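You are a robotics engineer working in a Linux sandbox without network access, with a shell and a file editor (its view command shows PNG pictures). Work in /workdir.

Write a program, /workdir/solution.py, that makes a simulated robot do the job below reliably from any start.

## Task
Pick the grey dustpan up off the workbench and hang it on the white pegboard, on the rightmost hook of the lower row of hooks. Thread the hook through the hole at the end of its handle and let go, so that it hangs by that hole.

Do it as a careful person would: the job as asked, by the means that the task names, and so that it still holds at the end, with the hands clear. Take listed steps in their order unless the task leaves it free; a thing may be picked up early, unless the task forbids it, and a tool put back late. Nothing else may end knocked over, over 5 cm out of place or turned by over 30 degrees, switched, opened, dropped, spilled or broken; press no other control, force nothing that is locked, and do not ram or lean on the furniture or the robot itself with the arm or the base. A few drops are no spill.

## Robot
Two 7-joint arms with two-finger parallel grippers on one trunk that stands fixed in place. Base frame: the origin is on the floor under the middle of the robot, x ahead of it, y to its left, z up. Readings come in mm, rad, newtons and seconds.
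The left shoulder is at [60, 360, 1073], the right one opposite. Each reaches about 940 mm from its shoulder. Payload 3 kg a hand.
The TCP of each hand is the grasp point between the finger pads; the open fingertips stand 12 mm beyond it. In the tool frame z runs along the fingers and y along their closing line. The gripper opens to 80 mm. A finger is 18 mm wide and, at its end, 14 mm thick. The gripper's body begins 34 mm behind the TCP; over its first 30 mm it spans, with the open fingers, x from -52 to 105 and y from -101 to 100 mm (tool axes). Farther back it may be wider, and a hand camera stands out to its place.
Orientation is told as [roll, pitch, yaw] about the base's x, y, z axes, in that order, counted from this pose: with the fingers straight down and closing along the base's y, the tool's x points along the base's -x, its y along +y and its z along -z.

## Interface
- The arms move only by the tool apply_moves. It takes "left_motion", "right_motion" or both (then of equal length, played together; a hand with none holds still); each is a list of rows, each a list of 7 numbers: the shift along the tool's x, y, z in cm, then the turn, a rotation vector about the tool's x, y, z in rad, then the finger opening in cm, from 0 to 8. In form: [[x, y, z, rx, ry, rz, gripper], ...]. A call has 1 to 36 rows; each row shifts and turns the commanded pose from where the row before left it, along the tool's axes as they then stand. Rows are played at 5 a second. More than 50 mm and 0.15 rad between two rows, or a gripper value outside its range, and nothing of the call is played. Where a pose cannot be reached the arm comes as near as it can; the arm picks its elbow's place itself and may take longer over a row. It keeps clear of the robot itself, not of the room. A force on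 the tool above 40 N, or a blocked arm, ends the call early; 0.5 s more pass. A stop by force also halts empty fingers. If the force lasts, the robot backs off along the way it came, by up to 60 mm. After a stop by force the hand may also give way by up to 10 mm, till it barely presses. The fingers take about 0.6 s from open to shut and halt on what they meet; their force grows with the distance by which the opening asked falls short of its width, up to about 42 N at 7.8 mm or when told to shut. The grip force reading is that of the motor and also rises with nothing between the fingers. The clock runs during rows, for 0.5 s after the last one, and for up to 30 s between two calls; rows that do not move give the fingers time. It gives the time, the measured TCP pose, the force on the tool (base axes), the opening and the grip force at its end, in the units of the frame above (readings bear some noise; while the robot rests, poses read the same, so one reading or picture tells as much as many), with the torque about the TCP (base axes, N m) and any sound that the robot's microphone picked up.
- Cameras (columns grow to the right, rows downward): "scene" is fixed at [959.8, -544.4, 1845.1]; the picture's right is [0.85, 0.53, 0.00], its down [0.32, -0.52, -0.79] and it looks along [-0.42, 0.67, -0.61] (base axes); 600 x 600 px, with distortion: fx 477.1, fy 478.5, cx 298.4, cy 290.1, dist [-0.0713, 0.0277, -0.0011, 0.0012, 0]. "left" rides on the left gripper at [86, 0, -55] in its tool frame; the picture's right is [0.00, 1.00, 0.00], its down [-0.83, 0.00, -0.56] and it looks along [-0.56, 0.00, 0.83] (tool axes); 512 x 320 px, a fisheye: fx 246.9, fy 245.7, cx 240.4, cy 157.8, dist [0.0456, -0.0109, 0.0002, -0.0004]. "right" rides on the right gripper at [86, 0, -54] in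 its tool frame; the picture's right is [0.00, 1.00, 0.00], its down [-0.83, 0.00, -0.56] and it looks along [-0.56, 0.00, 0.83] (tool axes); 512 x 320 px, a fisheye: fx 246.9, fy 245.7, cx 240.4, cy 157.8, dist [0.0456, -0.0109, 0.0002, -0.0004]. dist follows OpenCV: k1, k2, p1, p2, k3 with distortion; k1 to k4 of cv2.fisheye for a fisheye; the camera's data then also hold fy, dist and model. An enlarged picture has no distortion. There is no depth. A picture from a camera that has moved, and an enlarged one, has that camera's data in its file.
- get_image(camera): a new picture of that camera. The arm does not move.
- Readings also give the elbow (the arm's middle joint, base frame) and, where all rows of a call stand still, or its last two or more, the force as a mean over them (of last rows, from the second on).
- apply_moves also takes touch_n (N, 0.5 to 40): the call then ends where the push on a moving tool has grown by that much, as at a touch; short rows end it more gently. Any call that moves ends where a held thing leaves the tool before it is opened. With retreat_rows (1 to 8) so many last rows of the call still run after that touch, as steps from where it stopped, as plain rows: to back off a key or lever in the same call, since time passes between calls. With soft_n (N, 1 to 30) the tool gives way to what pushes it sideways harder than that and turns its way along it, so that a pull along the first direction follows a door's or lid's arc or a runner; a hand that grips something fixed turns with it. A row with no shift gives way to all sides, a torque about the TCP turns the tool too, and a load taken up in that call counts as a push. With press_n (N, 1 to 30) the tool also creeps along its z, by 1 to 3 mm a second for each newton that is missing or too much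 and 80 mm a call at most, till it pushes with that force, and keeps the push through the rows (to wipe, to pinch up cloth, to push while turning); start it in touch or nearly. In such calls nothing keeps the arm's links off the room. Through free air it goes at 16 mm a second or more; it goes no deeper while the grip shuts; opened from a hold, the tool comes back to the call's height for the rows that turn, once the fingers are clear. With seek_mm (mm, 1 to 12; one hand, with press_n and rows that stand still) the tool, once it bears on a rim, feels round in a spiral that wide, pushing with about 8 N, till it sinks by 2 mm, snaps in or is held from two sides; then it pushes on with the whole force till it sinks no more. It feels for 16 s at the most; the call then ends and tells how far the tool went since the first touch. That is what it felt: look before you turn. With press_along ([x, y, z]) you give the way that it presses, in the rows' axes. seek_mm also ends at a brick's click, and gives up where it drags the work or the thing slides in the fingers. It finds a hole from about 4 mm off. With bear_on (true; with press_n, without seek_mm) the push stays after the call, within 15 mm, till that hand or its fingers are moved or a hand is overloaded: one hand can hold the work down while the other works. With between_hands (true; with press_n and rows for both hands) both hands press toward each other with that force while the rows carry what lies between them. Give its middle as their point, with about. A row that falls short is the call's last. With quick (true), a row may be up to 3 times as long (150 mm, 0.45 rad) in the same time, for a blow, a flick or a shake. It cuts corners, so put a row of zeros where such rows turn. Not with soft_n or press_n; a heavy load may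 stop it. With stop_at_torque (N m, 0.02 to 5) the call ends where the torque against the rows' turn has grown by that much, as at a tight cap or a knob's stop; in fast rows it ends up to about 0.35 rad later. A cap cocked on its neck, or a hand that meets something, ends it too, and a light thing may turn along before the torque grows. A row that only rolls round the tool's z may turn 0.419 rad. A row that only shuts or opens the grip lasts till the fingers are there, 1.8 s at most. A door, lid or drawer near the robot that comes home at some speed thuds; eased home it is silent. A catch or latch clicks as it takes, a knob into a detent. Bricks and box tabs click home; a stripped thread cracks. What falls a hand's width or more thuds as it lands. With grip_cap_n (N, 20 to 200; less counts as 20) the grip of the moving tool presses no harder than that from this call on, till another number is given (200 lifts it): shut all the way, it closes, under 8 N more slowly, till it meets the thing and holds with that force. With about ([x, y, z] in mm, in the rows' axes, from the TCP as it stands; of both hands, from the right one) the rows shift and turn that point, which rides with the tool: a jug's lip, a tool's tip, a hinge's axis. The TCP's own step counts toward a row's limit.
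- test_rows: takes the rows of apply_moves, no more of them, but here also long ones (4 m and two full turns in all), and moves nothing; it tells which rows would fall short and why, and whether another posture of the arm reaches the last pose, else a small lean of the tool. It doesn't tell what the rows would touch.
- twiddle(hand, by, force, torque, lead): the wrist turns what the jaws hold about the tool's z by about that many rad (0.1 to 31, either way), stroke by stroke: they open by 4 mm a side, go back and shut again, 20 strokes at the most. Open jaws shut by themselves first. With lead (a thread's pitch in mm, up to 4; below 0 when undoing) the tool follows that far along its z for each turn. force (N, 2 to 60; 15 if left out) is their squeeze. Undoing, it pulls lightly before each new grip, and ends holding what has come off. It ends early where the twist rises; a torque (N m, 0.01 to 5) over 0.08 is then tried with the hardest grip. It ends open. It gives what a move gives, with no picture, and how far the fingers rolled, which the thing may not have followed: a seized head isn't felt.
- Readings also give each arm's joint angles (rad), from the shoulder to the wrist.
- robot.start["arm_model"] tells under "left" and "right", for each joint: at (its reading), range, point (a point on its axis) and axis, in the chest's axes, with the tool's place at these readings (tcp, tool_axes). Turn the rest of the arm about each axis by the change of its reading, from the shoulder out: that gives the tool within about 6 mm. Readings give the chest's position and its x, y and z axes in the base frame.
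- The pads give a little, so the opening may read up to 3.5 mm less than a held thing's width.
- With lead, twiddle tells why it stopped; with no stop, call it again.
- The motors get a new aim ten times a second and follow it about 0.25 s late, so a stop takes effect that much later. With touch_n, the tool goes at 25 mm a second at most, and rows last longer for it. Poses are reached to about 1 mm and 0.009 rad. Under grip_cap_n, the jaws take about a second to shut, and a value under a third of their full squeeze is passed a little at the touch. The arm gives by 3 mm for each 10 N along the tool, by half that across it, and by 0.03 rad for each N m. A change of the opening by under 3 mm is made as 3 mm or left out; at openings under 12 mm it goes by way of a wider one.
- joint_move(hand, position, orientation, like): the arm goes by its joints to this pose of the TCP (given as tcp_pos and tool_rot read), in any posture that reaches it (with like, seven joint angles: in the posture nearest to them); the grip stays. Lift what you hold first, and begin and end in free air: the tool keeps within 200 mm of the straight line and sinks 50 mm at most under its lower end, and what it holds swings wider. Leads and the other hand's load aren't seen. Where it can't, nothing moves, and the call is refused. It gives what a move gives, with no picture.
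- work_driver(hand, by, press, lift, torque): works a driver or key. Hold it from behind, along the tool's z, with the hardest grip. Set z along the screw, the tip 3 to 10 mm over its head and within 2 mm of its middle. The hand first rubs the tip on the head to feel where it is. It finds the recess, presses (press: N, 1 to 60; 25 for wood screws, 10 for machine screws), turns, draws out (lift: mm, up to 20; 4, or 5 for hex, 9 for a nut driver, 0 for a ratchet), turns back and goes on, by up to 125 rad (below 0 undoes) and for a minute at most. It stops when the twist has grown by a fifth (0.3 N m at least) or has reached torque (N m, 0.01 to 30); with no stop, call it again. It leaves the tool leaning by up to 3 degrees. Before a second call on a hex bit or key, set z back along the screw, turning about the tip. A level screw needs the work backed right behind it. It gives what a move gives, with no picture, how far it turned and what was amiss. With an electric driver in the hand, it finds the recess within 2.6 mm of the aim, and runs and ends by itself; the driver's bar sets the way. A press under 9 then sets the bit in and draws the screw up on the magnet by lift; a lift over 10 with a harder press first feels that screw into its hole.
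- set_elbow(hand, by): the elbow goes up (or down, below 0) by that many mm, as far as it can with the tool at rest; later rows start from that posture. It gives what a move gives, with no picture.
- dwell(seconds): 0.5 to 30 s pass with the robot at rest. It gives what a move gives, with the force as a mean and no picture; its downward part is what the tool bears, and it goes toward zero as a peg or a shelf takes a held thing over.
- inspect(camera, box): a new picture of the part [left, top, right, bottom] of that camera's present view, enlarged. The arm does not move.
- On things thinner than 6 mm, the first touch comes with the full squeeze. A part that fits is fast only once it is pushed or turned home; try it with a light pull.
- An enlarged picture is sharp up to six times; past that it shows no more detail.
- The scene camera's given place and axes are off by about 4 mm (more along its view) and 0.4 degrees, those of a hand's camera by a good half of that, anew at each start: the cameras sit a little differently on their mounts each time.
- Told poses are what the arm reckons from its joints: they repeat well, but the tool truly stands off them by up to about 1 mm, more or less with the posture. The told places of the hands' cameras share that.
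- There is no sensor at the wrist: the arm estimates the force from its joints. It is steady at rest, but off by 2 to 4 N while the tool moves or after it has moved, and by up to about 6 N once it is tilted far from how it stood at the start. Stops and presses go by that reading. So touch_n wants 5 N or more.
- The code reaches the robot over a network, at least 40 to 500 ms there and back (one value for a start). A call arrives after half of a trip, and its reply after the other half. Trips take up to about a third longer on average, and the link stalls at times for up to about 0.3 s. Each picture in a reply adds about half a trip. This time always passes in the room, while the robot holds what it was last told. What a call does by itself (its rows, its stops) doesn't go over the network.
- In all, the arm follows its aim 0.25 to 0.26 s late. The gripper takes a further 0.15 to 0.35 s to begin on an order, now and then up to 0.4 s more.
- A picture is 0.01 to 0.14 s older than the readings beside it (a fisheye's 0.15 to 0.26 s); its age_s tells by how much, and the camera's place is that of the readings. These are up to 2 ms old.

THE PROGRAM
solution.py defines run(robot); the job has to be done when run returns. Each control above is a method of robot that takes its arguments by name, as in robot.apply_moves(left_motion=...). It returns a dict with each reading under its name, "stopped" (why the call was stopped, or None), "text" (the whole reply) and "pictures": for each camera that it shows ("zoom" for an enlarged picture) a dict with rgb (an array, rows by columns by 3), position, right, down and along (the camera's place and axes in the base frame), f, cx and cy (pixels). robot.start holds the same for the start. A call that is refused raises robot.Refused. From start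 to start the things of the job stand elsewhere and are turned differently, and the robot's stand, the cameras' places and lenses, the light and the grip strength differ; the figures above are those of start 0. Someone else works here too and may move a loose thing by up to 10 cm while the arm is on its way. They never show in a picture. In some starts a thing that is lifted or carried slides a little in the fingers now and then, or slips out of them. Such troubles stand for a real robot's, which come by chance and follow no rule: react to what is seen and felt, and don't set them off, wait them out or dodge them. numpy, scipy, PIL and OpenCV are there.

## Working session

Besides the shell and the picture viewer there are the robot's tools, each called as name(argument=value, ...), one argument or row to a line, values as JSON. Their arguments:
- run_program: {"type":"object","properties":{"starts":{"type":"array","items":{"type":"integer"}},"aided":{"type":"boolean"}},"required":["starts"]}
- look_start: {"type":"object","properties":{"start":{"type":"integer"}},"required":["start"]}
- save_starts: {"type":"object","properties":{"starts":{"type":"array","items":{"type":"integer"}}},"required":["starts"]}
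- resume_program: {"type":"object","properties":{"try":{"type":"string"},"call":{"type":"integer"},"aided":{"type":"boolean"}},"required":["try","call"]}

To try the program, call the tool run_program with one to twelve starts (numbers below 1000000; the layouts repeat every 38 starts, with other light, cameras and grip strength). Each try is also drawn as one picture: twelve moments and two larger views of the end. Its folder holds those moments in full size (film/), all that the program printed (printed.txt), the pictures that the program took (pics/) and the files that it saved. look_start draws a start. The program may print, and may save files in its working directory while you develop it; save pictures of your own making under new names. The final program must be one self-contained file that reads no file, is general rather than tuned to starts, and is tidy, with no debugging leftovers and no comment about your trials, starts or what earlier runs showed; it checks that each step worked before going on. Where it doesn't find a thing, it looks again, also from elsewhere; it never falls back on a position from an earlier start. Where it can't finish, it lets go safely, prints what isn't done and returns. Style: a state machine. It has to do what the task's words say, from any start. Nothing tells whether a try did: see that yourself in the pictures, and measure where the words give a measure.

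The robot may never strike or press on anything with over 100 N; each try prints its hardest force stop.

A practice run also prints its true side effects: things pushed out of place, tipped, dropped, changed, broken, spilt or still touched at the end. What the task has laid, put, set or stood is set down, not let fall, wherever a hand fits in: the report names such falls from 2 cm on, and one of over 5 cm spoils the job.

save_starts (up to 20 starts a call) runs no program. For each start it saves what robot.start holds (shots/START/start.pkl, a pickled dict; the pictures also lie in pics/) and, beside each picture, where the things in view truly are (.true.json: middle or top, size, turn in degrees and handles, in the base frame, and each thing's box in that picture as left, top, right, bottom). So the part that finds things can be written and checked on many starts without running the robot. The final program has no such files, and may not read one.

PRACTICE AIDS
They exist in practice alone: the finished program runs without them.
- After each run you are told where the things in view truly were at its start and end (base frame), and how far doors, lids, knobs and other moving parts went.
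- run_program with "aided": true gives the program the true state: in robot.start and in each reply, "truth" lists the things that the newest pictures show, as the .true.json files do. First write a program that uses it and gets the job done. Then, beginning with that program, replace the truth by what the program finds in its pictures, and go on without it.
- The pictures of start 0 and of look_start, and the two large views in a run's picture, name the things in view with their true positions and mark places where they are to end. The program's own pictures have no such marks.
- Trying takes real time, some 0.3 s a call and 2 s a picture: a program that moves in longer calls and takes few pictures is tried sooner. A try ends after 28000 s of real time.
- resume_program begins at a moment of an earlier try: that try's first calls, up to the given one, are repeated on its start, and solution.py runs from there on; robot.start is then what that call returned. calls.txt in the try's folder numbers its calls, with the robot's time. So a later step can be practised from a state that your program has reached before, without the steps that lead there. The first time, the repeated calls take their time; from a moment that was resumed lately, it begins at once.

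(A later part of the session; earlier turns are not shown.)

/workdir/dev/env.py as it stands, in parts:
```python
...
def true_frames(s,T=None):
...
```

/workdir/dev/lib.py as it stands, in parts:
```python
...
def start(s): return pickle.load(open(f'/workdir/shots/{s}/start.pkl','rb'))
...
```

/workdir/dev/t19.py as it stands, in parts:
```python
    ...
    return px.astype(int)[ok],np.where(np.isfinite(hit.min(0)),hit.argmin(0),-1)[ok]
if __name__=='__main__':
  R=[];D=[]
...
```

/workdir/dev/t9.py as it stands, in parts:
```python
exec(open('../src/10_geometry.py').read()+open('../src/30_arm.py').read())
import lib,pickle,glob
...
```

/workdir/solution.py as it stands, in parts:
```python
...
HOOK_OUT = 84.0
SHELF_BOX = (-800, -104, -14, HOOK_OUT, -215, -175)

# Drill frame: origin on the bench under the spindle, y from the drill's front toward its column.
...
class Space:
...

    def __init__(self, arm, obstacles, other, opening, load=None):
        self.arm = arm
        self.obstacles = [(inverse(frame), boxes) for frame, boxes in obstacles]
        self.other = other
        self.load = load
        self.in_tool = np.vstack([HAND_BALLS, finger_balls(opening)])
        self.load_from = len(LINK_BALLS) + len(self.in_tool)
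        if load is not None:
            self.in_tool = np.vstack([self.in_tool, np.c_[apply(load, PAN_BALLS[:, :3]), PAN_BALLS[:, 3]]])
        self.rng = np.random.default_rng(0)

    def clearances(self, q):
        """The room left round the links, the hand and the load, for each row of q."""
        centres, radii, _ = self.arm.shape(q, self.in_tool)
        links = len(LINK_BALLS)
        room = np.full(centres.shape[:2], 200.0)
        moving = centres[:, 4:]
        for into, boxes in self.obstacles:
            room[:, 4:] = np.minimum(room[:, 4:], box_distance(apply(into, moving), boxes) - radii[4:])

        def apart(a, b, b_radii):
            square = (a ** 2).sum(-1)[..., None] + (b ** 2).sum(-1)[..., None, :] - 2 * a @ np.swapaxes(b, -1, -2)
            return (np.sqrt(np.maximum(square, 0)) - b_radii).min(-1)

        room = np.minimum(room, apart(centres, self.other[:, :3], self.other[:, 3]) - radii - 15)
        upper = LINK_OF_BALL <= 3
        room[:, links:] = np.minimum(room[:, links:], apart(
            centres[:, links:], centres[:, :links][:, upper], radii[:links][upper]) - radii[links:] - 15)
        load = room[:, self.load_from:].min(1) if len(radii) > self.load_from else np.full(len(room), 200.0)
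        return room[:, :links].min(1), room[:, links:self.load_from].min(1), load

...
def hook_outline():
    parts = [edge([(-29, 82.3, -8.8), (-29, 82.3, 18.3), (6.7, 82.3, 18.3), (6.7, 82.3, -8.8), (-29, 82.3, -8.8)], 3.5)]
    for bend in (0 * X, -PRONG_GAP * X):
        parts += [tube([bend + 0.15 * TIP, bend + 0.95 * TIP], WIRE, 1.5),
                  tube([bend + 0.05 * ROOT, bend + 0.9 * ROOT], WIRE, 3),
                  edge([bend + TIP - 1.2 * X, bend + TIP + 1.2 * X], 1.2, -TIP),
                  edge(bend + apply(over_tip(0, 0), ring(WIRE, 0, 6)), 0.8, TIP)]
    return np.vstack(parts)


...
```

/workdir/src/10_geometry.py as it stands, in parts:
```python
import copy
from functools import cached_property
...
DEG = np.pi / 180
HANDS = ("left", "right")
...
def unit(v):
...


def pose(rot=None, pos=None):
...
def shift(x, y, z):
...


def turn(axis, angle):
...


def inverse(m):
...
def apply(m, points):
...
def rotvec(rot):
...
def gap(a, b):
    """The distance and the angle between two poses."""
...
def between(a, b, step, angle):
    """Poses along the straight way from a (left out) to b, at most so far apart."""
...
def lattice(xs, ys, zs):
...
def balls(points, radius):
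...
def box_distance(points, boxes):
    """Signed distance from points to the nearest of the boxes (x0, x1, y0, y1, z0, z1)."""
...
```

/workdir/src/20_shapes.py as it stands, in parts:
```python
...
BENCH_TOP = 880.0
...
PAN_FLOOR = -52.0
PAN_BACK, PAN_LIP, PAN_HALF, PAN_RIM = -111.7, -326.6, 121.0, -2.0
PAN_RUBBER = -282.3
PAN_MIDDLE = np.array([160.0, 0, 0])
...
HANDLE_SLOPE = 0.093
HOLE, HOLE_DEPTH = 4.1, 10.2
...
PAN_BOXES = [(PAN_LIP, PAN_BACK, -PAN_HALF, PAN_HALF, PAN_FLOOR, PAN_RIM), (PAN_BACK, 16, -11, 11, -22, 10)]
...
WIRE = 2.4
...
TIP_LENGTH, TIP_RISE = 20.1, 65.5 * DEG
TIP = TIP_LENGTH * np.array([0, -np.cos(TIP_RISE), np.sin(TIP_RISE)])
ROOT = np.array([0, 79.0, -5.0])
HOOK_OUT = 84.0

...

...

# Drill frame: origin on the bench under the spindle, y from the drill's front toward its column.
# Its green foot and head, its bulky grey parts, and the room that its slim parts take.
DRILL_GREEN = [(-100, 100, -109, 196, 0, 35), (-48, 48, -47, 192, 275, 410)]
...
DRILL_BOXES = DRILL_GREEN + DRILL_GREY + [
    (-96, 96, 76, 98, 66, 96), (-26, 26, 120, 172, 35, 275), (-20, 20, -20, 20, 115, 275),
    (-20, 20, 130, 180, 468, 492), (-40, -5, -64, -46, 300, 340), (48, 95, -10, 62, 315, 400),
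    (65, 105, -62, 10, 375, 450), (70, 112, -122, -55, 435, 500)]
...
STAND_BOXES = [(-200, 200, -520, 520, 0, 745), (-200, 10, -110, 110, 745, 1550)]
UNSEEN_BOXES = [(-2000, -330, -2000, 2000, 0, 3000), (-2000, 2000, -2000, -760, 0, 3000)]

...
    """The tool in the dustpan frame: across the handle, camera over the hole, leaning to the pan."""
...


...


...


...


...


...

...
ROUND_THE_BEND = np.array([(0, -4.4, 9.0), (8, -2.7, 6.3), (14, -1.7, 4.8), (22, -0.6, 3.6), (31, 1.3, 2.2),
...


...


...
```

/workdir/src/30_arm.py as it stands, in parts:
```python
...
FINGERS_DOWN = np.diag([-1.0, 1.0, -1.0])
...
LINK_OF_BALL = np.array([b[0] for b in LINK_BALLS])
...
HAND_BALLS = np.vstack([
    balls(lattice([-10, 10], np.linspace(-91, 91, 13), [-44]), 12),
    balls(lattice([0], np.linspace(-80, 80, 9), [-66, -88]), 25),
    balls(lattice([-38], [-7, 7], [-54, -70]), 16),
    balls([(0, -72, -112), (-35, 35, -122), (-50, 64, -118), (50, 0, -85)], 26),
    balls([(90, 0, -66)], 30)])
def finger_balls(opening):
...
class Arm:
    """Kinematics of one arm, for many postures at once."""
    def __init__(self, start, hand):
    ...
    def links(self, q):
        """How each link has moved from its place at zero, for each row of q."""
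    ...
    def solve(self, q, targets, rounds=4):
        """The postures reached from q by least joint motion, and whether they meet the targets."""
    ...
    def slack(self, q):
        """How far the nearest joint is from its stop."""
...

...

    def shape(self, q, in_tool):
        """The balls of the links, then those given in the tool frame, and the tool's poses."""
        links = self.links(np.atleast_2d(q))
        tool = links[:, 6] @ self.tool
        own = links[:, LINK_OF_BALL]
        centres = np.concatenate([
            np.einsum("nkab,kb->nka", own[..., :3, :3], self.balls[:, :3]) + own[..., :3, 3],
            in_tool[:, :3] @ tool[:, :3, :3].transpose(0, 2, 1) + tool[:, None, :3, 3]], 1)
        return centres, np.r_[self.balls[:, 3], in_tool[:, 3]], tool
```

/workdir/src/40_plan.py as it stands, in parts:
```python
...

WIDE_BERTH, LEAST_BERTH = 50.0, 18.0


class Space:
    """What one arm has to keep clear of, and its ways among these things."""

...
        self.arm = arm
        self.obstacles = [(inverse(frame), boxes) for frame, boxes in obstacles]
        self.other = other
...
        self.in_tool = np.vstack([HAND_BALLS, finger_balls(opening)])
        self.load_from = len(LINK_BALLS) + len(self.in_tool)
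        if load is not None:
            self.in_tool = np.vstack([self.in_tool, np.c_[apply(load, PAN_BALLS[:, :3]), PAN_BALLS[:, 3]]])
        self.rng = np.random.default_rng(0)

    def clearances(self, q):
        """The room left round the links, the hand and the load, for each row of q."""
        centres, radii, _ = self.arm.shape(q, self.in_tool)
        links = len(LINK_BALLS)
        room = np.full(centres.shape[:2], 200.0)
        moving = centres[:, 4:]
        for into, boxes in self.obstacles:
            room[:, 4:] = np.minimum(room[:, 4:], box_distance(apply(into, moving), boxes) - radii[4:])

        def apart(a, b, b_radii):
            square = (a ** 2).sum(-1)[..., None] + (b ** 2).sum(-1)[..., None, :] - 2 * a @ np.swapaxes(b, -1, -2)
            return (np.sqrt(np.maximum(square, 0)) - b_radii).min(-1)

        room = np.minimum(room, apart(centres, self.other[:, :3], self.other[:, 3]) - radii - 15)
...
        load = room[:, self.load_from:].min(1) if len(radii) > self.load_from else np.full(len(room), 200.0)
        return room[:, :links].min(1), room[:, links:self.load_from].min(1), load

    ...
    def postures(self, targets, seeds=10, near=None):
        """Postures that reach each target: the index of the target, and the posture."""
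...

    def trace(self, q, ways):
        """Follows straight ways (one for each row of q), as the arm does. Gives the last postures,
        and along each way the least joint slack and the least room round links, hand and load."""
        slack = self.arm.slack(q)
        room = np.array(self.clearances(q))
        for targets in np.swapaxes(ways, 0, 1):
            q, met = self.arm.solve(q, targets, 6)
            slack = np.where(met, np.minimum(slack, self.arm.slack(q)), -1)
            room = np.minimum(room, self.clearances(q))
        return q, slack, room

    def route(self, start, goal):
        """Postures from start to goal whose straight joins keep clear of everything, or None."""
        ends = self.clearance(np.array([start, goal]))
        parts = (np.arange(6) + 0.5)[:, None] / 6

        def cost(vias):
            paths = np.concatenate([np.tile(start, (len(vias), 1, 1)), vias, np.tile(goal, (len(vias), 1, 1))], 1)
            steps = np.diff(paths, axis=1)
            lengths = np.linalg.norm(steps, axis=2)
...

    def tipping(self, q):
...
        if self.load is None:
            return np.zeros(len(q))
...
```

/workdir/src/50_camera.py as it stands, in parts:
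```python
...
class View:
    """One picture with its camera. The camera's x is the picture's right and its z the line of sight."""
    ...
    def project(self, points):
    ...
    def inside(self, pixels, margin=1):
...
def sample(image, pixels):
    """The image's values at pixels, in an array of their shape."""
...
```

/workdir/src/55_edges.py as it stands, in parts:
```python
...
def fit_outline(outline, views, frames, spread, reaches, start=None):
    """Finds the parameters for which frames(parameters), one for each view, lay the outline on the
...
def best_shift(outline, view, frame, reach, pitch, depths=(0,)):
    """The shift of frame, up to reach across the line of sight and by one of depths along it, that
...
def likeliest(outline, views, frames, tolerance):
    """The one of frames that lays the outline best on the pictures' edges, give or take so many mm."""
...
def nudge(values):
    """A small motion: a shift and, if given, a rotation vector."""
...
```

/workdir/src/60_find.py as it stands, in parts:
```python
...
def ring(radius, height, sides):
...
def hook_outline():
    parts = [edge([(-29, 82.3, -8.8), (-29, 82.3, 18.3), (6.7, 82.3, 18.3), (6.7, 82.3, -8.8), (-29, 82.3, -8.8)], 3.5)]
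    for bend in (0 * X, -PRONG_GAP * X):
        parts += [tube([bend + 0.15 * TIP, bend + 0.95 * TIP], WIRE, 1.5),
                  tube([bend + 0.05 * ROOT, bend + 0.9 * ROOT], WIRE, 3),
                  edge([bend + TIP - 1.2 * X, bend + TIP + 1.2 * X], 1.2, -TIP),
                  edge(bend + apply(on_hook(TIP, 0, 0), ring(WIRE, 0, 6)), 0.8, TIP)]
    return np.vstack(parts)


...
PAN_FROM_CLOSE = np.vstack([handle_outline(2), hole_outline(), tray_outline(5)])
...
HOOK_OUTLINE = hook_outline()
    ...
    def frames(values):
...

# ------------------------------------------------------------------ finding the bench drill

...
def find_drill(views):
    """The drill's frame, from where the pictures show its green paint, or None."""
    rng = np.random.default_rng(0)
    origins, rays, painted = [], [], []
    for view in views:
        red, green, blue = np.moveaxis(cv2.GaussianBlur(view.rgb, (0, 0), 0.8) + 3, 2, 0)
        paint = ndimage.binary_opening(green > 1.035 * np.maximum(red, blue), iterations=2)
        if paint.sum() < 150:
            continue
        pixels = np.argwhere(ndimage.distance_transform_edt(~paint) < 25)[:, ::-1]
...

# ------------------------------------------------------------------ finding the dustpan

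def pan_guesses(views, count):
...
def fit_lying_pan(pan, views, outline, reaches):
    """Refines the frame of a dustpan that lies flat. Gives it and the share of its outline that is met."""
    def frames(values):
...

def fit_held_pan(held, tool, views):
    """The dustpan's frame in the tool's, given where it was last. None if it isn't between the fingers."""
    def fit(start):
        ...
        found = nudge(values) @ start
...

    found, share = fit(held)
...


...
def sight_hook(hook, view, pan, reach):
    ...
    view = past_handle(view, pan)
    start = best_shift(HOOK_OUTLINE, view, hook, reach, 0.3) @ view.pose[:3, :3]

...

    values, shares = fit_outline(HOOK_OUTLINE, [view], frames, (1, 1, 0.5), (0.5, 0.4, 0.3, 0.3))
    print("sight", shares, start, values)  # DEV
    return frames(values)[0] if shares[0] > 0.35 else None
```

```bash
cd /workdir && python3 - <<'E'
p='src/20_shapes.py'; s=open(p).read()
s=s.replace('''PAN_MIDDLE = np.array([160.0, 0, 0])
''','''PAN_MIDDLE = np.array([160.0, 0, 0])
PAN_WEIGHT = np.array([-193.0, 0, -36])
''')
s=s.replace('''SHELF_BOX = (-800, -104, -14, HOOK_OUT, -215, -175)
''','''
# Board frame: the wall, the space far to the left that is not looked at, and what stands out of the board.
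WALL_BOXES = [(-3000, 3000, -3, 400, -1500, 1500), (-3000, -875, -2000, 400, -1500, 1500)]
HOOKS_BOX = (-875, 0, -HOOK_OUT - 14, 0, 60, 900)

# Hook frame: the shelf and the hooks to its left, and the hooks above it.
NEIGHBOUR_BOXES = [(-800, -104, -14, HOOK_OUT, -215, 60), (-800, 60, -14, HOOK_OUT, 180, 600)]
''')
a=s.index("def grip_on_handle")
s=s[:a]+'''def grip_on_handle(along, lean):
    """The tool in the dustpan frame: across the handle, camera over the hole, leaning to the pan."""
    return shift(along, 0, along * HANDLE_SLOPE - 1) @ turn(Y, -lean) @ pose(np.diag([1.0, -1.0, -1.0]))


def lean_of(grip):
    return np.arctan2(grip[0, 2], -grip[2, 2])


# The dustpan pivots in the fingers where its weight acts on a longer lever than this, for each newton of grip.
LEVER_PER_NEWTON = 4.0


def least_tilt(grip, lever):
    """How far the dustpan has to hang down from level for its weight to act on no more than this lever."""
    back, _, down = grip[:3, 3] - PAN_WEIGHT
    return max(np.arccos(min(lever / np.hypot(back, down), 1)) - np.arctan2(down, back), 0.0)


def raising(tilt):
    """Poses of the dustpan, from where it lies: the handle goes up round the lip, then all of it rises."""
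    lip = shift(PAN_LIP, 0, PAN_FLOOR)
    arc = [lip @ turn(Y, -angle) @ inverse(lip) for angle in np.linspace(0, tilt, 2 + int(tilt / 0.15))[1:]]
    return arc + [shift(0, 0, height) @ arc[-1] for height in (30, 60)]


# The dustpan is turned aside on the hook so that its tray passes the end of the shelf.
ASIDE = 12 * DEG
SQUARE_TO_TIP = 90 * DEG - TIP_RISE
MOST_SWING = 15 * DEG

# The way of the hole round the bend: swing in degrees, y and z from the bend.
ROUND_THE_BEND = np.array([(0, -4.4, 9.0), (8, -2.7, 6.3), (14, -1.7, 4.8), (22, -0.6, 3.6), (31, 1.3, 2.2),
                           (39, 3.2, 1.2), (47, 5.5, 0.5), (53, 10.0, 0.0), (54, 14.0, -0.1)])


def on_hook(place, swing, aside=ASIDE):
    """The dustpan in the hook frame: hole at place, swung down from being square to the tip."""
    return pose(pos=place) @ turn(X, SQUARE_TO_TIP + swing) @ turn(Z, 90 * DEG + aside)


def before_hook(swing):
    return on_hook(TIP + (0, -60, 45), swing)


def over_tip(height, swing):
    """The hole's middle so high over the tip, with the wire's line centred in the part that it meets."""
    met = np.clip(HOLE_DEPTH / 2 - height, 0, HOLE_DEPTH)
    below = (HOLE_DEPTH - met) / 2
    return on_hook(TIP + (height - below) * unit(TIP), swing) @ shift(0, 0, below)


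def threading(swing):
    return [on_hook((0, y, z), max(angle * DEG, swing)) for angle, y, z in ROUND_THE_BEND]
'''
open(p,'w').write(s)

p='src/60_find.py'; s=open(p).read()
s=s.replace("apply(over_tip(0, 0), ring(WIRE, 0, 6))","apply(on_hook(TIP, 0, 0), ring(WIRE, 0, 6))")
open(p,'w').write(s)

p='src/30_arm.py'; s=open(p).read()
s=s.replace('''    def shape(self, q, in_tool):''','''    def awkwardness(self, q):
        """A cost for being near a stop, folded up tightly or much twisted."""
        excess = np.maximum(np.abs(q[..., 2:5]) - (1.8, 2.5, 2.0), 0)
        return excess @ (2, 3, 2) + 10 * np.maximum(0.3 - self.slack(q), 0)

    def shape(self, q, in_tool):''')
open(p,'w').write(s)

p='src/40_plan.py'; s=open(p).read()
s=s.replace("def __init__(self, arm, obstacles, other, opening, load=None):","def __init__(self, arm, obstacles, other, opening, load=None, lever=np.inf):")
s=s.replace("        self.load = load\n","        self.load, self.lever = load, lever\n")
s=s.replace('''        upper = LINK_OF_BALL <= 3
        room[:, links:] = np.minimum(room[:, links:], apart(
            centres[:, links:], centres[:, :links][:, upper], radii[:links][upper]) - radii[links:] - 15)
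''','''        upper, wrist = np.searchsorted(LINK_OF_BALL, (4, 5))
        room[:, wrist:] = np.minimum(room[:, wrist:], apart(
            centres[:, wrist:], centres[:, :upper], radii[:upper]) - radii[wrist:] - 15)
''')
s=s.replace("        return q, slack, room\n\n\n","        return q, slack, room\n\n")
a=s.index("    def tipping(")
s=s[:a]+'''    def tipping(self, q):
        """A cost for holding the load so that it may pivot in the fingers, or with its open side down."""
        if self.load is None:
            return np.zeros(len(q))
        up = (self.arm.links(q)[:, 6] @ self.arm.tool)[:, 2, :3]
        lever = np.abs(np.cross(apply(self.load, PAN_WEIGHT), up)[:, 1])
        return 40 * np.maximum(lever / self.lever - 0.72, 0) + 5 * np.maximum(0.3 - up @ self.load[:3, 2], 0)
'''
open(p,'w').write(s)
E
cat > dev/t26.py <<'E'
from env import *
from multiprocessing import Pool
cv2.setNumThreads(1)
def f(s):
    st=lib.start(s); hook,drill,pan,room=true_frames(s); board=hook@shift(75,83,-292)
    hand=min(HANDS,key=lambda h:np.linalg.norm(Arm(st,h).shoulder-hook[:3,3])); arm=Arm(st,hand)
    obs=[(drill,DRILL_BOXES),(board,WALL_BOXES+[HOOKS_BOX]),(np.eye(4),STAND_BOXES+UNSEEN_BOXES)]; far=np.array([[0,0,0,1.]])
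    out=[]
    for lean in(5,15,25,35):
        grip=grip_on_handle(-75,lean*DEG); sp=Space(arm,obs+[(np.eye(4),[(200,2000,-2000,2000,0,880)])],far,34); ld=Space(arm,obs,far,22,inverse(grip))
        _,q=sp.postures([pan@grip],60); r=[]
        if len(q):
            _,sl,rm=sp.trace(q,np.tile([shift(0,0,z)@pan@grip for z in(30,60,90)],(len(q),1,1,1))); m0=np.minimum.reduce([sl*100,rm[0]-10,rm[1]*1.5,np.full(len(q),25)])
            for tilt in(0,15,30,42):
                _,sl,rm=ld.trace(q,np.tile([pan@p@grip for p in raising(tilt*DEG)],(len(q),1,1,1)))
                r.append(np.minimum.reduce([m0,sl*100,rm[0]-10,rm[1]*1.5,rm[2]+25]).max())
        hs=Space(arm,[obs[0],obs[2],(board,WALL_BOXES),(hook,NEIGHBOUR_BOXES)],far,22,inverse(grip)); sw=10*DEG
        way=np.array([hook@p@grip for p in [before_hook(20*DEG),over_tip(15,sw)]+threading(sw)[2::2]]); way=np.array([*way,way[-1]@shift(0,0,-50)])
        _,q=hs.postures(way[:1],40); h=-99
        if len(q): _,sl,rm=hs.trace(q,np.tile(way,(len(q),1,1,1))); h=np.minimum.reduce([sl*100,rm[0]-10,rm[1]*1.5,np.full(len(q),25)]).max()
        out.append(' '.join('%3d'%max(x,-9) for x in r).ljust(15)+' h%3d'%max(h,-9))
    return '%2d %s '%(s,hand[0])+' | '.join(out)
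with Pool(2) as P:
    for l in P.imap(f,range(38)): print(l)
E
cd dev && OMP_NUM_THREADS=1 OPENBLAS_NUM_THREADS=1 python3 t26.py
```

```text
 0 l  25  25  25  25 h 25 |  25  25  25  25 h 25 |  25  25  25  22 h 25 |  25  25  25  25 h 25
 1 l  25  25  25  25 h 25 |  25  25  25  25 h 25 |  25  25  25  25 h 25 |  25  25  25  25 h 25
 2 l  25  25  25  25 h 25 |  25  25  25  25 h 25 |  25  25  25  25 h 25 |  25  25  25  25 h 25
 3 l  14  14  14  14 h 25 |  13  13  13  13 h 25 |  14  14  14  14 h 25 |  13  13  13  13 h 25
 4 l                 h 25 |  25  25  25  25 h 25 |  25  25  25  25 h 25 |  25  25  25  25 h 25
 5 l  25  25  25  25 h 25 |  25  25  25  25 h 25 |  25  25  25  25 h 25 |  25  25  25  25 h 25
 6 l  25  25  25  25 h 25 |  25  25  25  25 h 25 |  25  25  25  25 h 25 |  25  25  25  25 h 25
 7 l  20  20  20  20 h 25 |  21  21  21  21 h 25 |  21  21  21  21 h 25 |  21  21  21   2 h 25
 8 r                 h 25 |                 h 25 |                 h  3 |  -9  -9  -9  -9 h -9
 9 l  25  25  25  25 h 25 |  25  25  25  25 h 25 |  25  25  25  25 h 25 |  25  25  25  25 h 25
10 l  25  25  25  25 h 25 |  25  25  25  25 h 25 |  25  25  25  25 h 25 |  25  25  25   4 h 25
11 l  14  14  14  14 h 25 |  12  12  12  12 h 25 |  10  10  10  10 h 25 |  11  11  11  11 h 25
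12 r  25  25  23   7 h 25 |  25  25  19  10 h 25 |  25  25  25  15 h 25 |  25  25  22   8 h  9
13 l  25  25  25  25 h 25 |  25  25  25  25 h 25 |  25  25  25  25 h 25 |  25  25  25  25 h 25
14 l  25  25  25  25 h 25 |  25  25  25  25 h 25 |  24  24  24  24 h 25 |  23  23  23  23 h 25
15 l  25  25  25  25 h 25 |  25  25  25  25 h 25 |  25  25  25  25 h 25 |  25  25  25   1 h 25
16 l  25  25  25  25 h 25 |  25  25  25  25 h 25 |  25  25  25  25 h 25 |  25  25  25  25 h 25
17 r  16  10   7   7 h 25 |  11   5   3   3 h 25 |   6   1   0   0 h 12 |   3  -9  -9  -9 h -9
18 l  25  25  25  25 h 25 |  25  25  25  25 h 25 |  25  25  25  25 h 25 |  25  25  25  25 h 25
19 l  25  25  25  -9 h 25 |  25  25  25  -9 h 25 |  25  25  -9  -9 h 25 |  25  25  -9  -9 h 25
20 l  16  16  16  16 h 25 |  16  16  16  16 h 25 |  15  15  15  15 h 25 |  16  16  16  15 h 25
21 l  25  25  25  25 h 25 |  25  25  25  25 h 25 |  25  25  25  25 h 25 |  25  25  25  12 h 25
22 l  25  25  25  -9 h 25 |  25  25  -9  -9 h 25 |  25  25  -9  -9 h 25 |  25  25  -9  -9 h 25
23 l  25  25  25  25 h 25 |  25  25  25  25 h 25 |  25  25  25  25 h 25 |  25  25  25   3 h 25
24 l  -9  -9  -9  -9 h 25 |  -9  -9  -9  -9 h 25 |  -6  -6  -6  -6 h 25 |  -6  -6  -6  -6 h 25
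25 l  25  25  25  25 h 25 |  25  25  25  25 h 25 |  25  25  25  25 h 25 |  25  25  25   2 h 25
26 l                 h 25 |                 h 25 |                 h 25 |                 h 25
27 l   6   6   6   6 h 25 |  20  20  20  20 h 25 |  25  25  25  25 h 25 |  25  25  25  25 h 25
28 r  23  10  -9  -9 h 25 |  17   1  -9  -9 h 25 |  10  -9  -9  -9 h 25 |  16   8  -9  -9 h  9
29 l  25  25  25  25 h 25 |  25  25  25  25 h 25 |  25  25  25  25 h 25 |  25  25  25  23 h 25
30 l  25  25  25  25 h 25 |  25  25  25  25 h 25 |  25  25  25  25 h 25 |  25  25  25  25 h 25
31 l  13  13  13  13 h 25 |  11  11  11  11 h 25 |  11  11  11  11 h 25 |  12  12  12   6 h 25
32 l  11  11  11  11 h 25 |  10  10  10  10 h 25 |  10  10  10  10 h 25 |  11  11  11  11 h 25
33 l  25  25  25  25 h 25 |  25  25  25  25 h 25 |  25  25  25  25 h 25 |  25  25  25  25 h 25
34 l  25  25  25  -9 h 25 |  25  25  25  -9 h 25 |  25  25  25  -9 h 25 |  25  25  -9  -9 h 25
35 l  25  25  25  25 h 25 |  25  25  25  25 h 25 |  25  25  25  25 h 25 |  25  25  25  25 h 25
36 r   6   2   2   2 h 25 |   1  -9  -9  -9 h 25 |                 h 25 |  -9  -9  -9  -9 h  9
37 r   6   4   4   3 h 25 |  11  11  11  11 h 25 |  22  22  22  22 h  3 |  25  25  25  25 h -9
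```

```bash
cd /workdir && python3 - <<'E'
p='src/40_plan.py'; s=open(p).read()
a=s.index("    def trace("); b=s.index("    def route(")
s=s[:a]+'''    def trace(self, q, ways):
        """Follows straight ways (one for all, or one for each row of q), as the arm does. Gives the last
        postures and each way's margin: the least room left at the joints' stops and round the arm."""
        ways = np.broadcast_to(ways, (len(q), *np.shape(ways)[-3:]))
        margin = self.margin(q)
        for targets in np.swapaxes(ways, 0, 1):
            q, met = self.arm.solve(q, targets, 6)
            margin = np.where(met, np.minimum(margin, self.margin(q)), -AMPLE)
        return q, margin

    def margin(self, q):
        links, hand, load = self.clearances(q)
        return np.minimum.reduce([100 * self.arm.slack(q), links - 10, 1.5 * hand, load + 25]).clip(-AMPLE, AMPLE)

'''+s[b:]
s=s.replace("WIDE_BERTH, LEAST_BERTH = 50.0, 18.0\n","WIDE_BERTH, LEAST_BERTH = 50.0, 18.0\nAMPLE = 25.0\n")
open(p,'w').write(s)

p='src/60_find.py'; s=open(p).read()
s=s.replace('''    start = best_shift(HOOK_OUTLINE, view, hook, reach, 0.3) @ view.pose[:3, :3]''','''    start = best_shift(HOOK_OUTLINE, view, hook, reach, 0.3, (-2.5, 0, 2.5)) @ view.pose[:3, :3]''')
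s=s.replace("frames, (1, 1, 0.5), (0.5, 0.4, 0.3, 0.3))","frames, (1, 1, 1), (0.5, 0.4, 0.3, 0.3))")
s=s.replace("return frames(values)[0] if shares[0] > 0.35 else None","return frames(values)[0] if shares[0] > 0.25 else None")
s=s.replace('''def fit_held_pan(''','''def sight_pan(pan, views):
    """The frame of the lying dustpan from close by, or None if it is no longer near the given one."""
    steps = np.arange(-15, 16, 3)
    start = likeliest(PAN_FROM_CLOSE, views, [pan @ pose(pos=step) for step in lattice(steps, steps, [0])], 1.5)
    pan, shares = fit_lying_pan(start, views, PAN_FROM_CLOSE, (3, 2, 1.5, 1, 0.7, 0.7))
    print("lying", shares)  # DEV
    return pan if shares.min() > 0.42 else None


def fit_hanging_pan(hook, views):
    """The dustpan's frame if it hangs by its hole on the hook's right prong, else None."""
    start = likeliest(PAN_FROM_CLOSE, views, [
        hook @ on_hook(ROOT * part, swing * DEG, aside * DEG)
        for part in np.arange(0.04, 0.9, 0.06) for swing in (46, 51, 56, 61, 66) for aside in range(-2, 15, 2)], 2)
    values, shares = fit_outline(PAN_FROM_CLOSE, views, lambda v: [start @ nudge(v)] * len(views),
                                 (5, 5, 5, 0.15, 0.08, 0.08), (4, 3, 2, 1.5, 1, 0.8, 0.8))
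    pan = start @ nudge(values)
    hole = apply(inverse(hook), pan[:3, 3])
    print("hanging", shares, hole, pan[2, :3])  # DEV
    on_wire = -5 < hole[1] < HOOK_OUT and np.linalg.norm(np.cross(hole, unit(ROOT))) < 6
    return pan if on_wire and shares.min() > 0.3 and shares.max() > 0.45 else None


def fit_held_pan(''')
s=s.replace('''# ------------------------------------------------------------------ finding the dustpan
''','''def things_on_bench(views, points, covered):
    """Which points of a level grid on the bench something lies on: they show no wood, yet have wood or
    what is known to cover it on both sides."""
    wood = covered.copy()
    for view in views:
        pixels = view.project(points)
        red, green, blue = np.moveaxis(sample(cv2.GaussianBlur(view.rgb, (0, 0), 1) + 3, pixels), 2, 0)
        wood |= view.inside(pixels) & (red > 1.35 * blue) & (green > 1.2 * blue) & (red < 1.6 * green)
    enclosed = ndimage.binary_closing(wood, np.ones((1, 20))) | ndimage.binary_closing(wood, np.ones((20, 1)))
    return ndimage.binary_opening(enclosed & ~wood, np.ones((4, 4)))


# ------------------------------------------------------------------ finding the dustpan
''')
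s=s.replace("finding the bench drill","finding what stands on the bench")
open(p,'w').write(s)
E
cat > src/70_rig.py <<'E'


# ------------------------------------------------------------------ the robot

class Setback(Exception):
    """A step has not worked."""


class Dropped(Setback):
    """The dustpan has left the fingers."""


HANDLE_WIDTHS = (17.0, 27.0)
FULL_PER_EMPTY_GRIP = 1.27


class Rig:
    """The robot's controls in terms of poses, with the latest readings."""

    def __init__(self, robot):
        self.robot = robot
        self.reading = robot.start
        self.arms = {hand: Arm(robot.start, hand) for hand in HANDS}
        self.aim = {hand: self.tool(hand) for hand in HANDS}
        self.opening = dict.fromkeys(HANDS, 80.0)
        self.mount_error = dict.fromkeys(HANDS + ("scene",), np.eye(4))
        self.holder = None

    def tool(self, hand):
        rot = Rotation.from_euler("xyz", self.reading[hand + "_tool_rot"]).as_matrix() @ FINGERS_DOWN
        return pose(rot, self.reading[hand + "_tcp_pos"])

    def joints(self, hand):
        return np.array(self.reading[hand + "_joint angles"])

    def width(self, hand):
        return self.reading[hand + "_gripper_width"]

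    def force(self, hand):
        return np.array(self.reading[hand + "_ft_force"])

    def body(self, hand, with_camera=True):
        """Balls that cover the arm and its hand as they stand."""
        in_tool = np.vstack([HAND_BALLS if with_camera else HAND_BALLS[:-1], finger_balls(self.width(hand))])
        own = self.arms[hand].shape(self.joints(hand), in_tool[:0])
        return np.vstack([np.c_[own[0][0], own[1]], np.c_[apply(self.tool(hand), in_tool[:, :3]), in_tool[:, 3]]])

    def note(self, reading):
        self.reading = reading
        if self.holder and self.width(self.holder) < HANDLE_WIDTHS[0] - 4:
            self.aim[self.holder] = self.tool(self.holder)
            self.holder = None
            raise Dropped("the dustpan slipped out of the fingers")

    def rest(self, seconds):
        self.note(self.robot.dwell(seconds=seconds))

    def follow(self, hand, poses, **options):
        """Plays one row for each pose. False if the arm was stopped or fell short."""
        steps = [inverse(a) @ b for a, b in zip([self.aim[hand], *poses], poses)]
        rows = [[float(v) for v in (*step[:3, 3] / 10, *rotvec(step[:3, :3]), self.opening[hand] / 10)]
                for step in steps]
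        for first in range(0, len(rows), 36):
            self.note(self.robot.apply_moves(**{hand + "_motion": rows[first:first + 36]}, **options))
            self.aim[hand] = poses[min(first + 36, len(rows)) - 1]
            dist, angle = gap(self.aim[hand], self.tool(hand))
            if self.reading["stopped"] or dist > 12 or angle > 0.12:
                print("stopped:", self.reading["stopped"], dist, angle)  # DEV
                self.aim[hand] = self.tool(hand)
                return False
        return True

    def glide(self, hand, targets, step=30, angle=0.1, **options):
        """Goes straight from target to target, in rows of at most this step and angle."""
        corners = [self.aim[hand], *np.reshape(targets, (-1, 4, 4))]
        return self.follow(hand, np.vstack([between(a, b, step, angle) for a, b in zip(corners, corners[1:])]), **options)

    def open_to(self, hand, opening):
        self.opening[hand] = opening
        if self.holder == hand:
            self.holder = None
        self.follow(hand, [self.aim[hand]] * 4)

    def squeeze(self, hand):
        """Shuts the fingers and gives their force."""
        self.opening[hand] = 0.0
        self.follow(hand, [self.aim[hand]] * 7)
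        return self.reading[hand + "_gripper_force"]

    def swing(self, hand, path, target):
        """Goes along a path of postures that ends at the target pose. False if it did not get there."""
        arm = self.arms[hand]
        longest = 0.3 if self.holder == hand else 0.55
        pieces = np.vstack([np.linspace(a, b, 2 + int(np.abs(b - a).max() / longest))[1:]
                            for a, b in zip(path, path[1:])])
        poses = [*(arm.links(pieces[:-1])[:, 6] @ arm.tool), target]
        for posture, goal in zip(pieces, poses):
            angles = Rotation.from_matrix(goal[:3, :3] @ FINGERS_DOWN).as_euler("xyz")
            try:
                self.note(self.robot.joint_move(hand=hand, position=goal[:3, 3].tolist(),
                                                orientation=angles.tolist(), like=posture.tolist()))
            except self.robot.Refused as refusal:
                print("refused", refusal)  # DEV
                return False
            self.aim[hand] = self.tool(hand)
            planned, reached = arm.shape(np.array([posture, self.joints(hand)]), HAND_BALLS)[0][:, 4:]
            if self.reading["stopped"] or np.linalg.norm(planned - reached, axis=1).max() > 45:
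                print("swing stopped:", self.reading["stopped"], self.joints(hand), posture)  # DEV
                return False
        return True

    def view(self, camera, picture):
        cover = np.vstack([self.body(hand, with_camera=hand != camera) for hand in HANDS])
        return View(picture, cover, self.mount_error[camera])

    def picture(self, camera):
        return self.view(camera, self.robot.get_image(camera=camera)["pictures"][camera])

    def enlarge(self, camera, box):
        return self.view(camera, self.robot.inspect(camera=camera, box=[int(v) for v in box])["pictures"]["zoom"])

    def close_up(self, hand, points):
        """The hand camera's whole picture at rest, and an enlarged one of the square round these points."""
        self.rest(0.5)
        whole = self.picture(hand)
        pixels = np.clip(whole.project(points), 0, whole.size)
        side = np.clip(np.ptp(pixels, axis=0).max(), 60, whole.size.min())
        corner = np.clip((pixels.min(0) + pixels.max(0) - side) / 2, 0, whole.size - side)
        return [whole, self.enlarge(hand, (*corner, *(corner + side)))]

    def panorama(self, hand):
        """Enlarged pictures of all that the hand's camera sees clear of the fingers."""
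        self.rest(0.5)
        return [self.enlarge(hand, (left, 5, left + 205, 210)) for left in (0, 145, 290)]
E
cat > src/75_room.py <<'E'


# ------------------------------------------------------------------ choosing grips and ways

HOVER = 90.0
NARROW = 34.0
ABOVE = [shift(0, 0, height) for height in np.linspace(0, HOVER, 4)[1:]]
HANGING_GRIPS = [(along, lean * DEG) for along in (-75, -62) for lean in (15, 5, 25, 35)]
LEAST_LEAN = -2 * DEG
PAN_FOOTPRINT = np.vstack([lattice(np.linspace(PAN_LIP, PAN_BACK, 12), np.linspace(-PAN_HALF, PAN_HALF, 13), [PAN_FLOOR + 10]),
                           lattice(np.linspace(PAN_BACK, 13, 7), [-11, 11], [-20])])

Pick = namedtuple("Pick", "hand grip postures way margin")


def other(hand):
    return HANDS[hand == "left"]


def sliding_grips():
    """Every grip on the handle, camera either way, that keeps the gripper's body off the dustpan."""
    grips = [grip_on_handle(along, lean * DEG) @ turn(Z, flip) for along in (-60, -30, -80)
             for flip in (0, np.pi) for lean in (10, -10, 30, -30)]
    return [grip for grip in grips
            if (box_distance(apply(grip, HAND_BALLS[:, :3]), PAN_BOXES) - HAND_BALLS[:, 3]).min() > 3]


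def entry_swing(grip, lever):
    return np.clip(least_tilt(grip, 0.95 * lever) - SQUARE_TO_TIP, 3 * DEG, MOST_SWING)


def arrival(grip, lever):
    """The dustpan in the hook frame at the end of the carry, hanging steeply enough not to pivot."""
    return before_hook(max(least_tilt(grip, 0.72 * lever) - SQUARE_TO_TIP, entry_swing(grip, lever)))


class Room:
    """What has been found so far, and what the arms can do among it."""

    def __init__(self, rig):
        self.rig = rig
        self.drill = self.board = self.hook = self.pan = None
        self.bench_views = []
        self.lever = np.inf

    def space(self, hand, opening, load=None, near=()):
        """The arm's surroundings, less those that it means to be near to ("bench", "pan", "hook", "arm")."""
        fixed = STAND_BOXES + UNSEEN_BOXES
        if not ("bench" in near and load is not None):
            fixed = fixed + [(200, 2000, -2000, 2000, 0, BENCH_TOP + (0 if "bench" in near else 20))]
        things = [(np.eye(4), fixed), (self.drill, DRILL_BOXES), (self.board, WALL_BOXES),
                  (self.hook, NEIGHBOUR_BOXES) if "hook" in near else (self.board, [HOOKS_BOX]),
                  (None if "pan" in near or load is not None else self.pan, PAN_BOXES)]
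        neighbour = balls([0, 0, 0], 1) if "arm" in near else self.rig.body(other(hand))
        return Space(self.rig.arms[hand], [thing for thing in things if thing[0] is not None], neighbour,
                     opening, load, self.lever)

    def hanging_postures(self, hand, grip):
        """Postures at the end of the carry from which the arm can thread and let go, with their margins."""
        space = self.space(hand, HANDLE_WIDTHS[1], inverse(grip), ("hook", "arm"))
        swing = entry_swing(grip, self.lever)
        way = self.hook @ np.array([arrival(grip, self.lever), over_tip(15, swing), *threading(swing)[2::2]]) @ grip
        q = space.postures(way[:1], 36, self.rig.joints(hand))[1]
        if not len(q):
            return q, np.zeros(0)
        return q, space.trace(q, [*way[1:], way[-1] @ shift(0, 0, -50)])[1]

    def taking_postures(self, hand, pans, grip, seeds):
        """Postures that hold the handle of each of these dustpans: which one, the posture, the posture
        over it and the margin of the way down."""
        space = self.space(hand, NARROW, None, ("bench", "pan", "arm"))
        index, q = space.postures(pans @ grip, seeds, self.rig.joints(hand))
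        if not len(q):
            return index, q, q, np.zeros(0)
        return index, q, *space.trace(q, ABOVE @ (pans[index] @ grip)[:, None])

    def carrying_margin(self, hand, q, ways, grip):
        space = self.space(hand, HANDLE_WIDTHS[1], inverse(grip), ("bench", "arm"))
        return space.trace(q, ways @ grip)

    def plan_pick(self, hand):
        """The best way for this hand to take the dustpan so that it can hang it, or None."""
        arm, now = self.rig.arms[hand], self.rig.joints(hand)
        best, best_score = None, -np.inf
        for along, lean in HANGING_GRIPS:
            grip = grip_on_handle(along, lean)
            _, q, hover, down = self.taking_postures(hand, self.pan[None], grip, 48)
            if not len(q) or entry_swing(grip, self.lever) >= MOST_SWING and along != HANGING_GRIPS[0][0]:
                continue
            wanted = least_tilt(grip, 0.75 * self.lever)
            for tilt in np.arange(wanted, -1e-6, -10 * DEG):
                kept = lean - max(least_tilt(grip, 0.88 * self.lever) - tilt, 0)
                if kept < LEAST_LEAN:
                    break
                lifted, up = self.carrying_margin(hand, q, self.pan @ raising(tilt), grip)
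                up = np.minimum(up, down)
                hanging, there = self.hanging_postures(hand, grip_on_handle(along, kept)) if up.max() > 0 else ([], [])
                if not len(hanging):
                    continue
                margin = np.minimum(up[:, None], there)
                score = (margin + 0.2 * (up[:, None] + there) - 1.5 * spatial.distance.cdist(lifted, hanging)
                         - (2 * arm.awkwardness(hover) + np.linalg.norm(hover - now, axis=1))[:, None]
                         - 0.25 * (abs(kept - 14 * DEG) + wanted - tilt) / DEG - 0.2 * abs(along + 75))
                if score.max() > best_score:
                    best_score, (row, column) = score.max(), np.unravel_index(score.argmax(), score.shape)
                    best = Pick(hand, grip, hover[[row]], raising(tilt), margin[row, column])
                    chosen = along, lean / DEG, tilt / DEG, wanted / DEG, hover[row], hanging[column]  # DEV
                if margin.max() >= AMPLE:
                    break
        print("pick", best and (best.margin, *chosen))  # DEV
        return best

    def slides(self):
        """Ways to slide the dustpan, shortest first, that meet nothing and keep its weight on the bench:
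        between where it is and the drill's foot, reckoned along and across the wall."""
        weight = apply(self.pan, PAN_WEIGHT)
        middle = pose(self.board[:3, :3], (*weight[:2], BENCH_TOP))
        cells = np.arange(-500, 501, 10)
        grid = apply(middle, lattice(cells, cells, [0])).reshape(len(cells), len(cells), 3)
        covered = box_distance(apply(inverse(self.pan), grid + 40 * Z), PAN_BOXES) < 25
        borne = np.zeros((1, 3))
        drill = np.full(covered.shape, np.inf)
        if self.drill is not None:
            foot = DRILL_GREEN[0]
            borne = np.vstack([borne, apply(inverse(middle) @ self.drill, lattice(foot[:2], foot[2:4], [0]))])
            drill = box_distance(apply(inverse(self.drill), grid + 10 * Z), [foot])
        things = things_on_bench(self.bench_views, grid, covered | (drill < 25))
        free = np.minimum(drill, 10 * ndimage.distance_transform_edt(~things) if things.any() else np.inf)
        free = np.minimum(free, 100).astype(np.float32)
        steps = np.arange(-200, 201, 25)
        moves = lattice(steps, steps, np.arange(-90, 91, 15) * DEG)
        moves = moves[((moves[:, :2] >= borne[:, :2].min(0)) & (moves[:, :2] <= borne[:, :2].max(0))).all(1)]
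        moves = moves[np.argsort(np.linalg.norm(moves * (1, 1, 150), axis=1))]
        parts = np.linspace(0, 1, 9)
        ways = np.array([[shift(x * part, y * part, 0) @ turn(Z, yaw * part ** 2) for part in parts]
                         for x, y, yaw in moves]) @ inverse(middle) @ self.pan
        swept = np.einsum("wpab,kb->wpka", ways[..., :2, :3], PAN_FOOTPRINT) + ways[..., None, :2, 3]
        room = sample(free, (swept[..., ::-1] - cells[0]) / 10).min(2)
        return (middle @ ways)[(room >= np.minimum(room[:, :1] - 3 + 15 * parts, 15)).all(1)][1:]

    def plan_slide(self, hanger):
        """A way for either hand to slide the dustpan to where the hanging hand takes it well, or None."""
        ways = self.slides()[:250]
        if not len(ways):
            return None
        grip = grip_on_handle(*HANGING_GRIPS[0])
        index, q, _, down = self.taking_postures(hanger, ways[:, -1], grip, 6)
        if not len(q):
            return None
        tilt = least_tilt(grip, 0.88 * self.lever)
        up = self.carrying_margin(hanger, q, ways[index, -1:] @ raising(tilt), grip)[1]
        worth = np.full(len(ways), -AMPLE)
        np.maximum.at(worth, index, np.minimum(up, down))
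        starts = [(hand, grip, *self.taking_postures(hand, self.pan[None], grip, 12)[1:])
                  for hand in (hanger, other(hanger)) for grip in sliding_grips()]
        starts = sorted((start for start in starts if len(start[4])), key=lambda start: -start[4].max())[:8]
        best, best_score = None, 8
        for i in np.argsort(np.arange(len(ways)) / 40 - worth)[:6]:
            for hand, grip, q, hover, down in starts:
                way = np.array([*ways[i, 1:], ABOVE[-1] @ ways[i, -1]])
                along = self.space(hand, NARROW, None, ("bench", "pan", "arm")).trace(q, way @ grip)[1]
                score = np.minimum(np.minimum(down, along) + 4, worth[i]) - 0.7 * self.rig.arms[hand].awkwardness(hover)
                if score.max() > best_score:
                    best_score = score.max() + 1
                    best = Pick(hand, grip, hover[[score.argmax()]], inverse(self.pan) @ ways[i, 1:], score.max())
        print("slide", len(ways), worth.max(), best and (best.hand, best.margin, best.grip[:3], apply(best.way[-1], PAN_WEIGHT) - PAN_WEIGHT, rotvec(best.way[-1][:3, :3]) / DEG))  # DEV
        return best
E
sed -i 's/^import copy$/import copy\nfrom collections import Counter, namedtuple/' src/10_geometry.py
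cat > dev/t27.py <<'E'
from env import *
import io,contextlib,types
from multiprocessing import Pool
cv2.setNumThreads(1)
def mk(s,F):
    st=lib.start(s); rig=Rig(types.SimpleNamespace(start=st)); R=Room(rig); R.hook,R.drill,R.pan,_=true_frames(s); R.pan=R.pan@shift(1.5,0,0); R.board=R.hook@shift(75,83,-292); R.lever=4*F
    R.bench_views=[rig.view(c,st['pictures'][c]) for c in('scene',*HANDS)]
    return R,min(HANDS,key=lambda h:np.linalg.norm(rig.arms[h].shoulder-R.hook[:3,3]))
def f(a):
    s,F=a; R,hand=mk(s,F)
    with contextlib.redirect_stdout(io.StringIO()) as b:
        t=time.time(); p=R.plan_pick(hand); t1=time.time()
        if p is None or p.margin<8:
            sl=R.plan_slide(hand)
            if sl: R.pan=R.pan@sl.way[-1]; R.plan_pick(hand)
    import re
    return f'{s} F{F} {t1-t:.0f}s {time.time()-t1:.0f}s '+re.sub(r'(\.\d)\d+',r'\1',re.sub(r'np.float\d+|array|[\n(),\[\]]',' ',b.getvalue())).replace('   ',' ').replace('  ',' ').replace('  ',' ')
if __name__=='__main__':
  with Pool(2) as P:
    for l in P.imap(f,[(int(s),F) for s in sys.argv[1:] for F in(20,36)]): print(l)
E
cd dev && OMP_NUM_THREADS=1 OPENBLAS_NUM_THREADS=1 python3 t27.py 0 8 17 22 24 26 28 36 37
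```

```text
0 F20 1s 0s pick 25.0 -75 35.0 46.9 46.9 1.4 0.2 -0.7 2.1 1.0 0.4 1.7 0.3 -0.3 -0.3 2.0 -1.6 0.9 -1.3 
0 F36 2s 0s pick 24.9 -75 5.0 3.7 13.7 -0.1 0.4 1.0 1.8 -0.4 0.9 -3.3 -0.7 -0.1 0.5 1.5 -0.2 1.3 -2.3 
8 F20 0s 1s pick None slide 16 7.7 None 
8 F36 0s 3s pick None slide 16 10.3 'right' 8.5 -0.9 -0. -0.1 -60.  -0. 1. 0. 0.  0.1 0. -0.9 -6.5 18.7 52.6 -0. 0. 0. 15. pick 10.3 -75 5.0 13.7 13.7 0.5 -1.1 -0.9 2.7 -0.9 1.3 -1.4 1.0 0.0 -0.7 1.3 -0.1 1.2 -3.0 
17 F20 1s 2s pick 7.8 -75 5.0 46.9 46.9 0.7 -1.1 -0.9 2.7 -0.9 1.3 -1.5 0.6 0.0 -0.3 1.4 -0.3 0.7 -2.8 slide 3 9.4 'right' 8.7 0.9 0. 0.1 -30.  0. -1. 0. 0.  0.1 0. -0.9 -3.7 9.7 23.0 0.  0. 0. -15. pick 15.3 -75 5.0 46.9 46.9 0.6 -1.0 -0.9 2.7 -0.9 1.3 -1.3 0.6 0.0 -0.3 1.4 -0.3 0.7 -2.8 
17 F36 1s 0s pick 14.9 -75 5.0 3.7 13.7 0.7 -1.1 -0.9 2.7 -0.9 1.3 -1.5 0.5 0.2 -0.3 0.9 -0.0 1.3 -3.0 
22 F20 1s 0s pick 25.0 -75 35.0 16.9 46.9 0.7 0.4 0.1 1.5 -0.1 1.7 -0.0 0.6 -0.2 -0.3 1.8 -1.0 1.2 -1.6 
22 F36 1s 0s pick 25.0 -75 14.9 13.7 13.7 0.7 0.2 0.0 1.8 -0.0 1.3 -0.1 0.5 -0.1 -0.2 1.5 -0.7 1.4 -1.8 
24 F20 1s 0s pick None 
24 F36 1s 0s pick None 
26 F20 0s 0s pick None 
26 F36 0s 0s pick None 
28 F20 1s 0s pick 13.2 -75 35.0 6.9 46.9 0.2 -0.3 0.1 2.6 2.4 -0.3 1.1 0.1 0.0 0.3 1.5 -0.4 0.8 -2.7 
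28 F36 1s 0s pick 22.4 -75 5.0 3.7 13.7 1.2 -1.0 -1.0 2.7 -0.9 1.2 -2.1 1.1 0.2 -0.7 1.1 -0.0 1.3 -2.9 
36 F20 0s 0s pick 2.4 -75 5.0 46.9 46.9 0.7 -1.2 -0.8 2.8 -0.9 1.4 -1.4 0.8 -0.0 -0.4 1.5 -0.5 0.7 -2.6 
36 F36 1s 0s pick 5.2 -75 5.0 3.7 13.7 0.7 -1.2 -0.8 2.8 -0.9 1.4 -1.4 0.7 0.1 -0.3 1.1 -0.1 1.3 -2.9 
37 F20 1s 0s pick 25.0 -75 25.0 26.9 46.9 1.1 -1.1 -1.0 2.6 -0.6 1.7 0.5 1.7 -0.4 -1.1 1.7 -1.1 0.8 -2.4 
37 F36 1s 0s pick 15.1 -75 14.9 13.7 13.7 1.0 -1.2 -0.9 2.7 -0.7 1.7 0.6 1.7 -0.3 -1.1 1.5 -0.6 1.0 -2.7 
```

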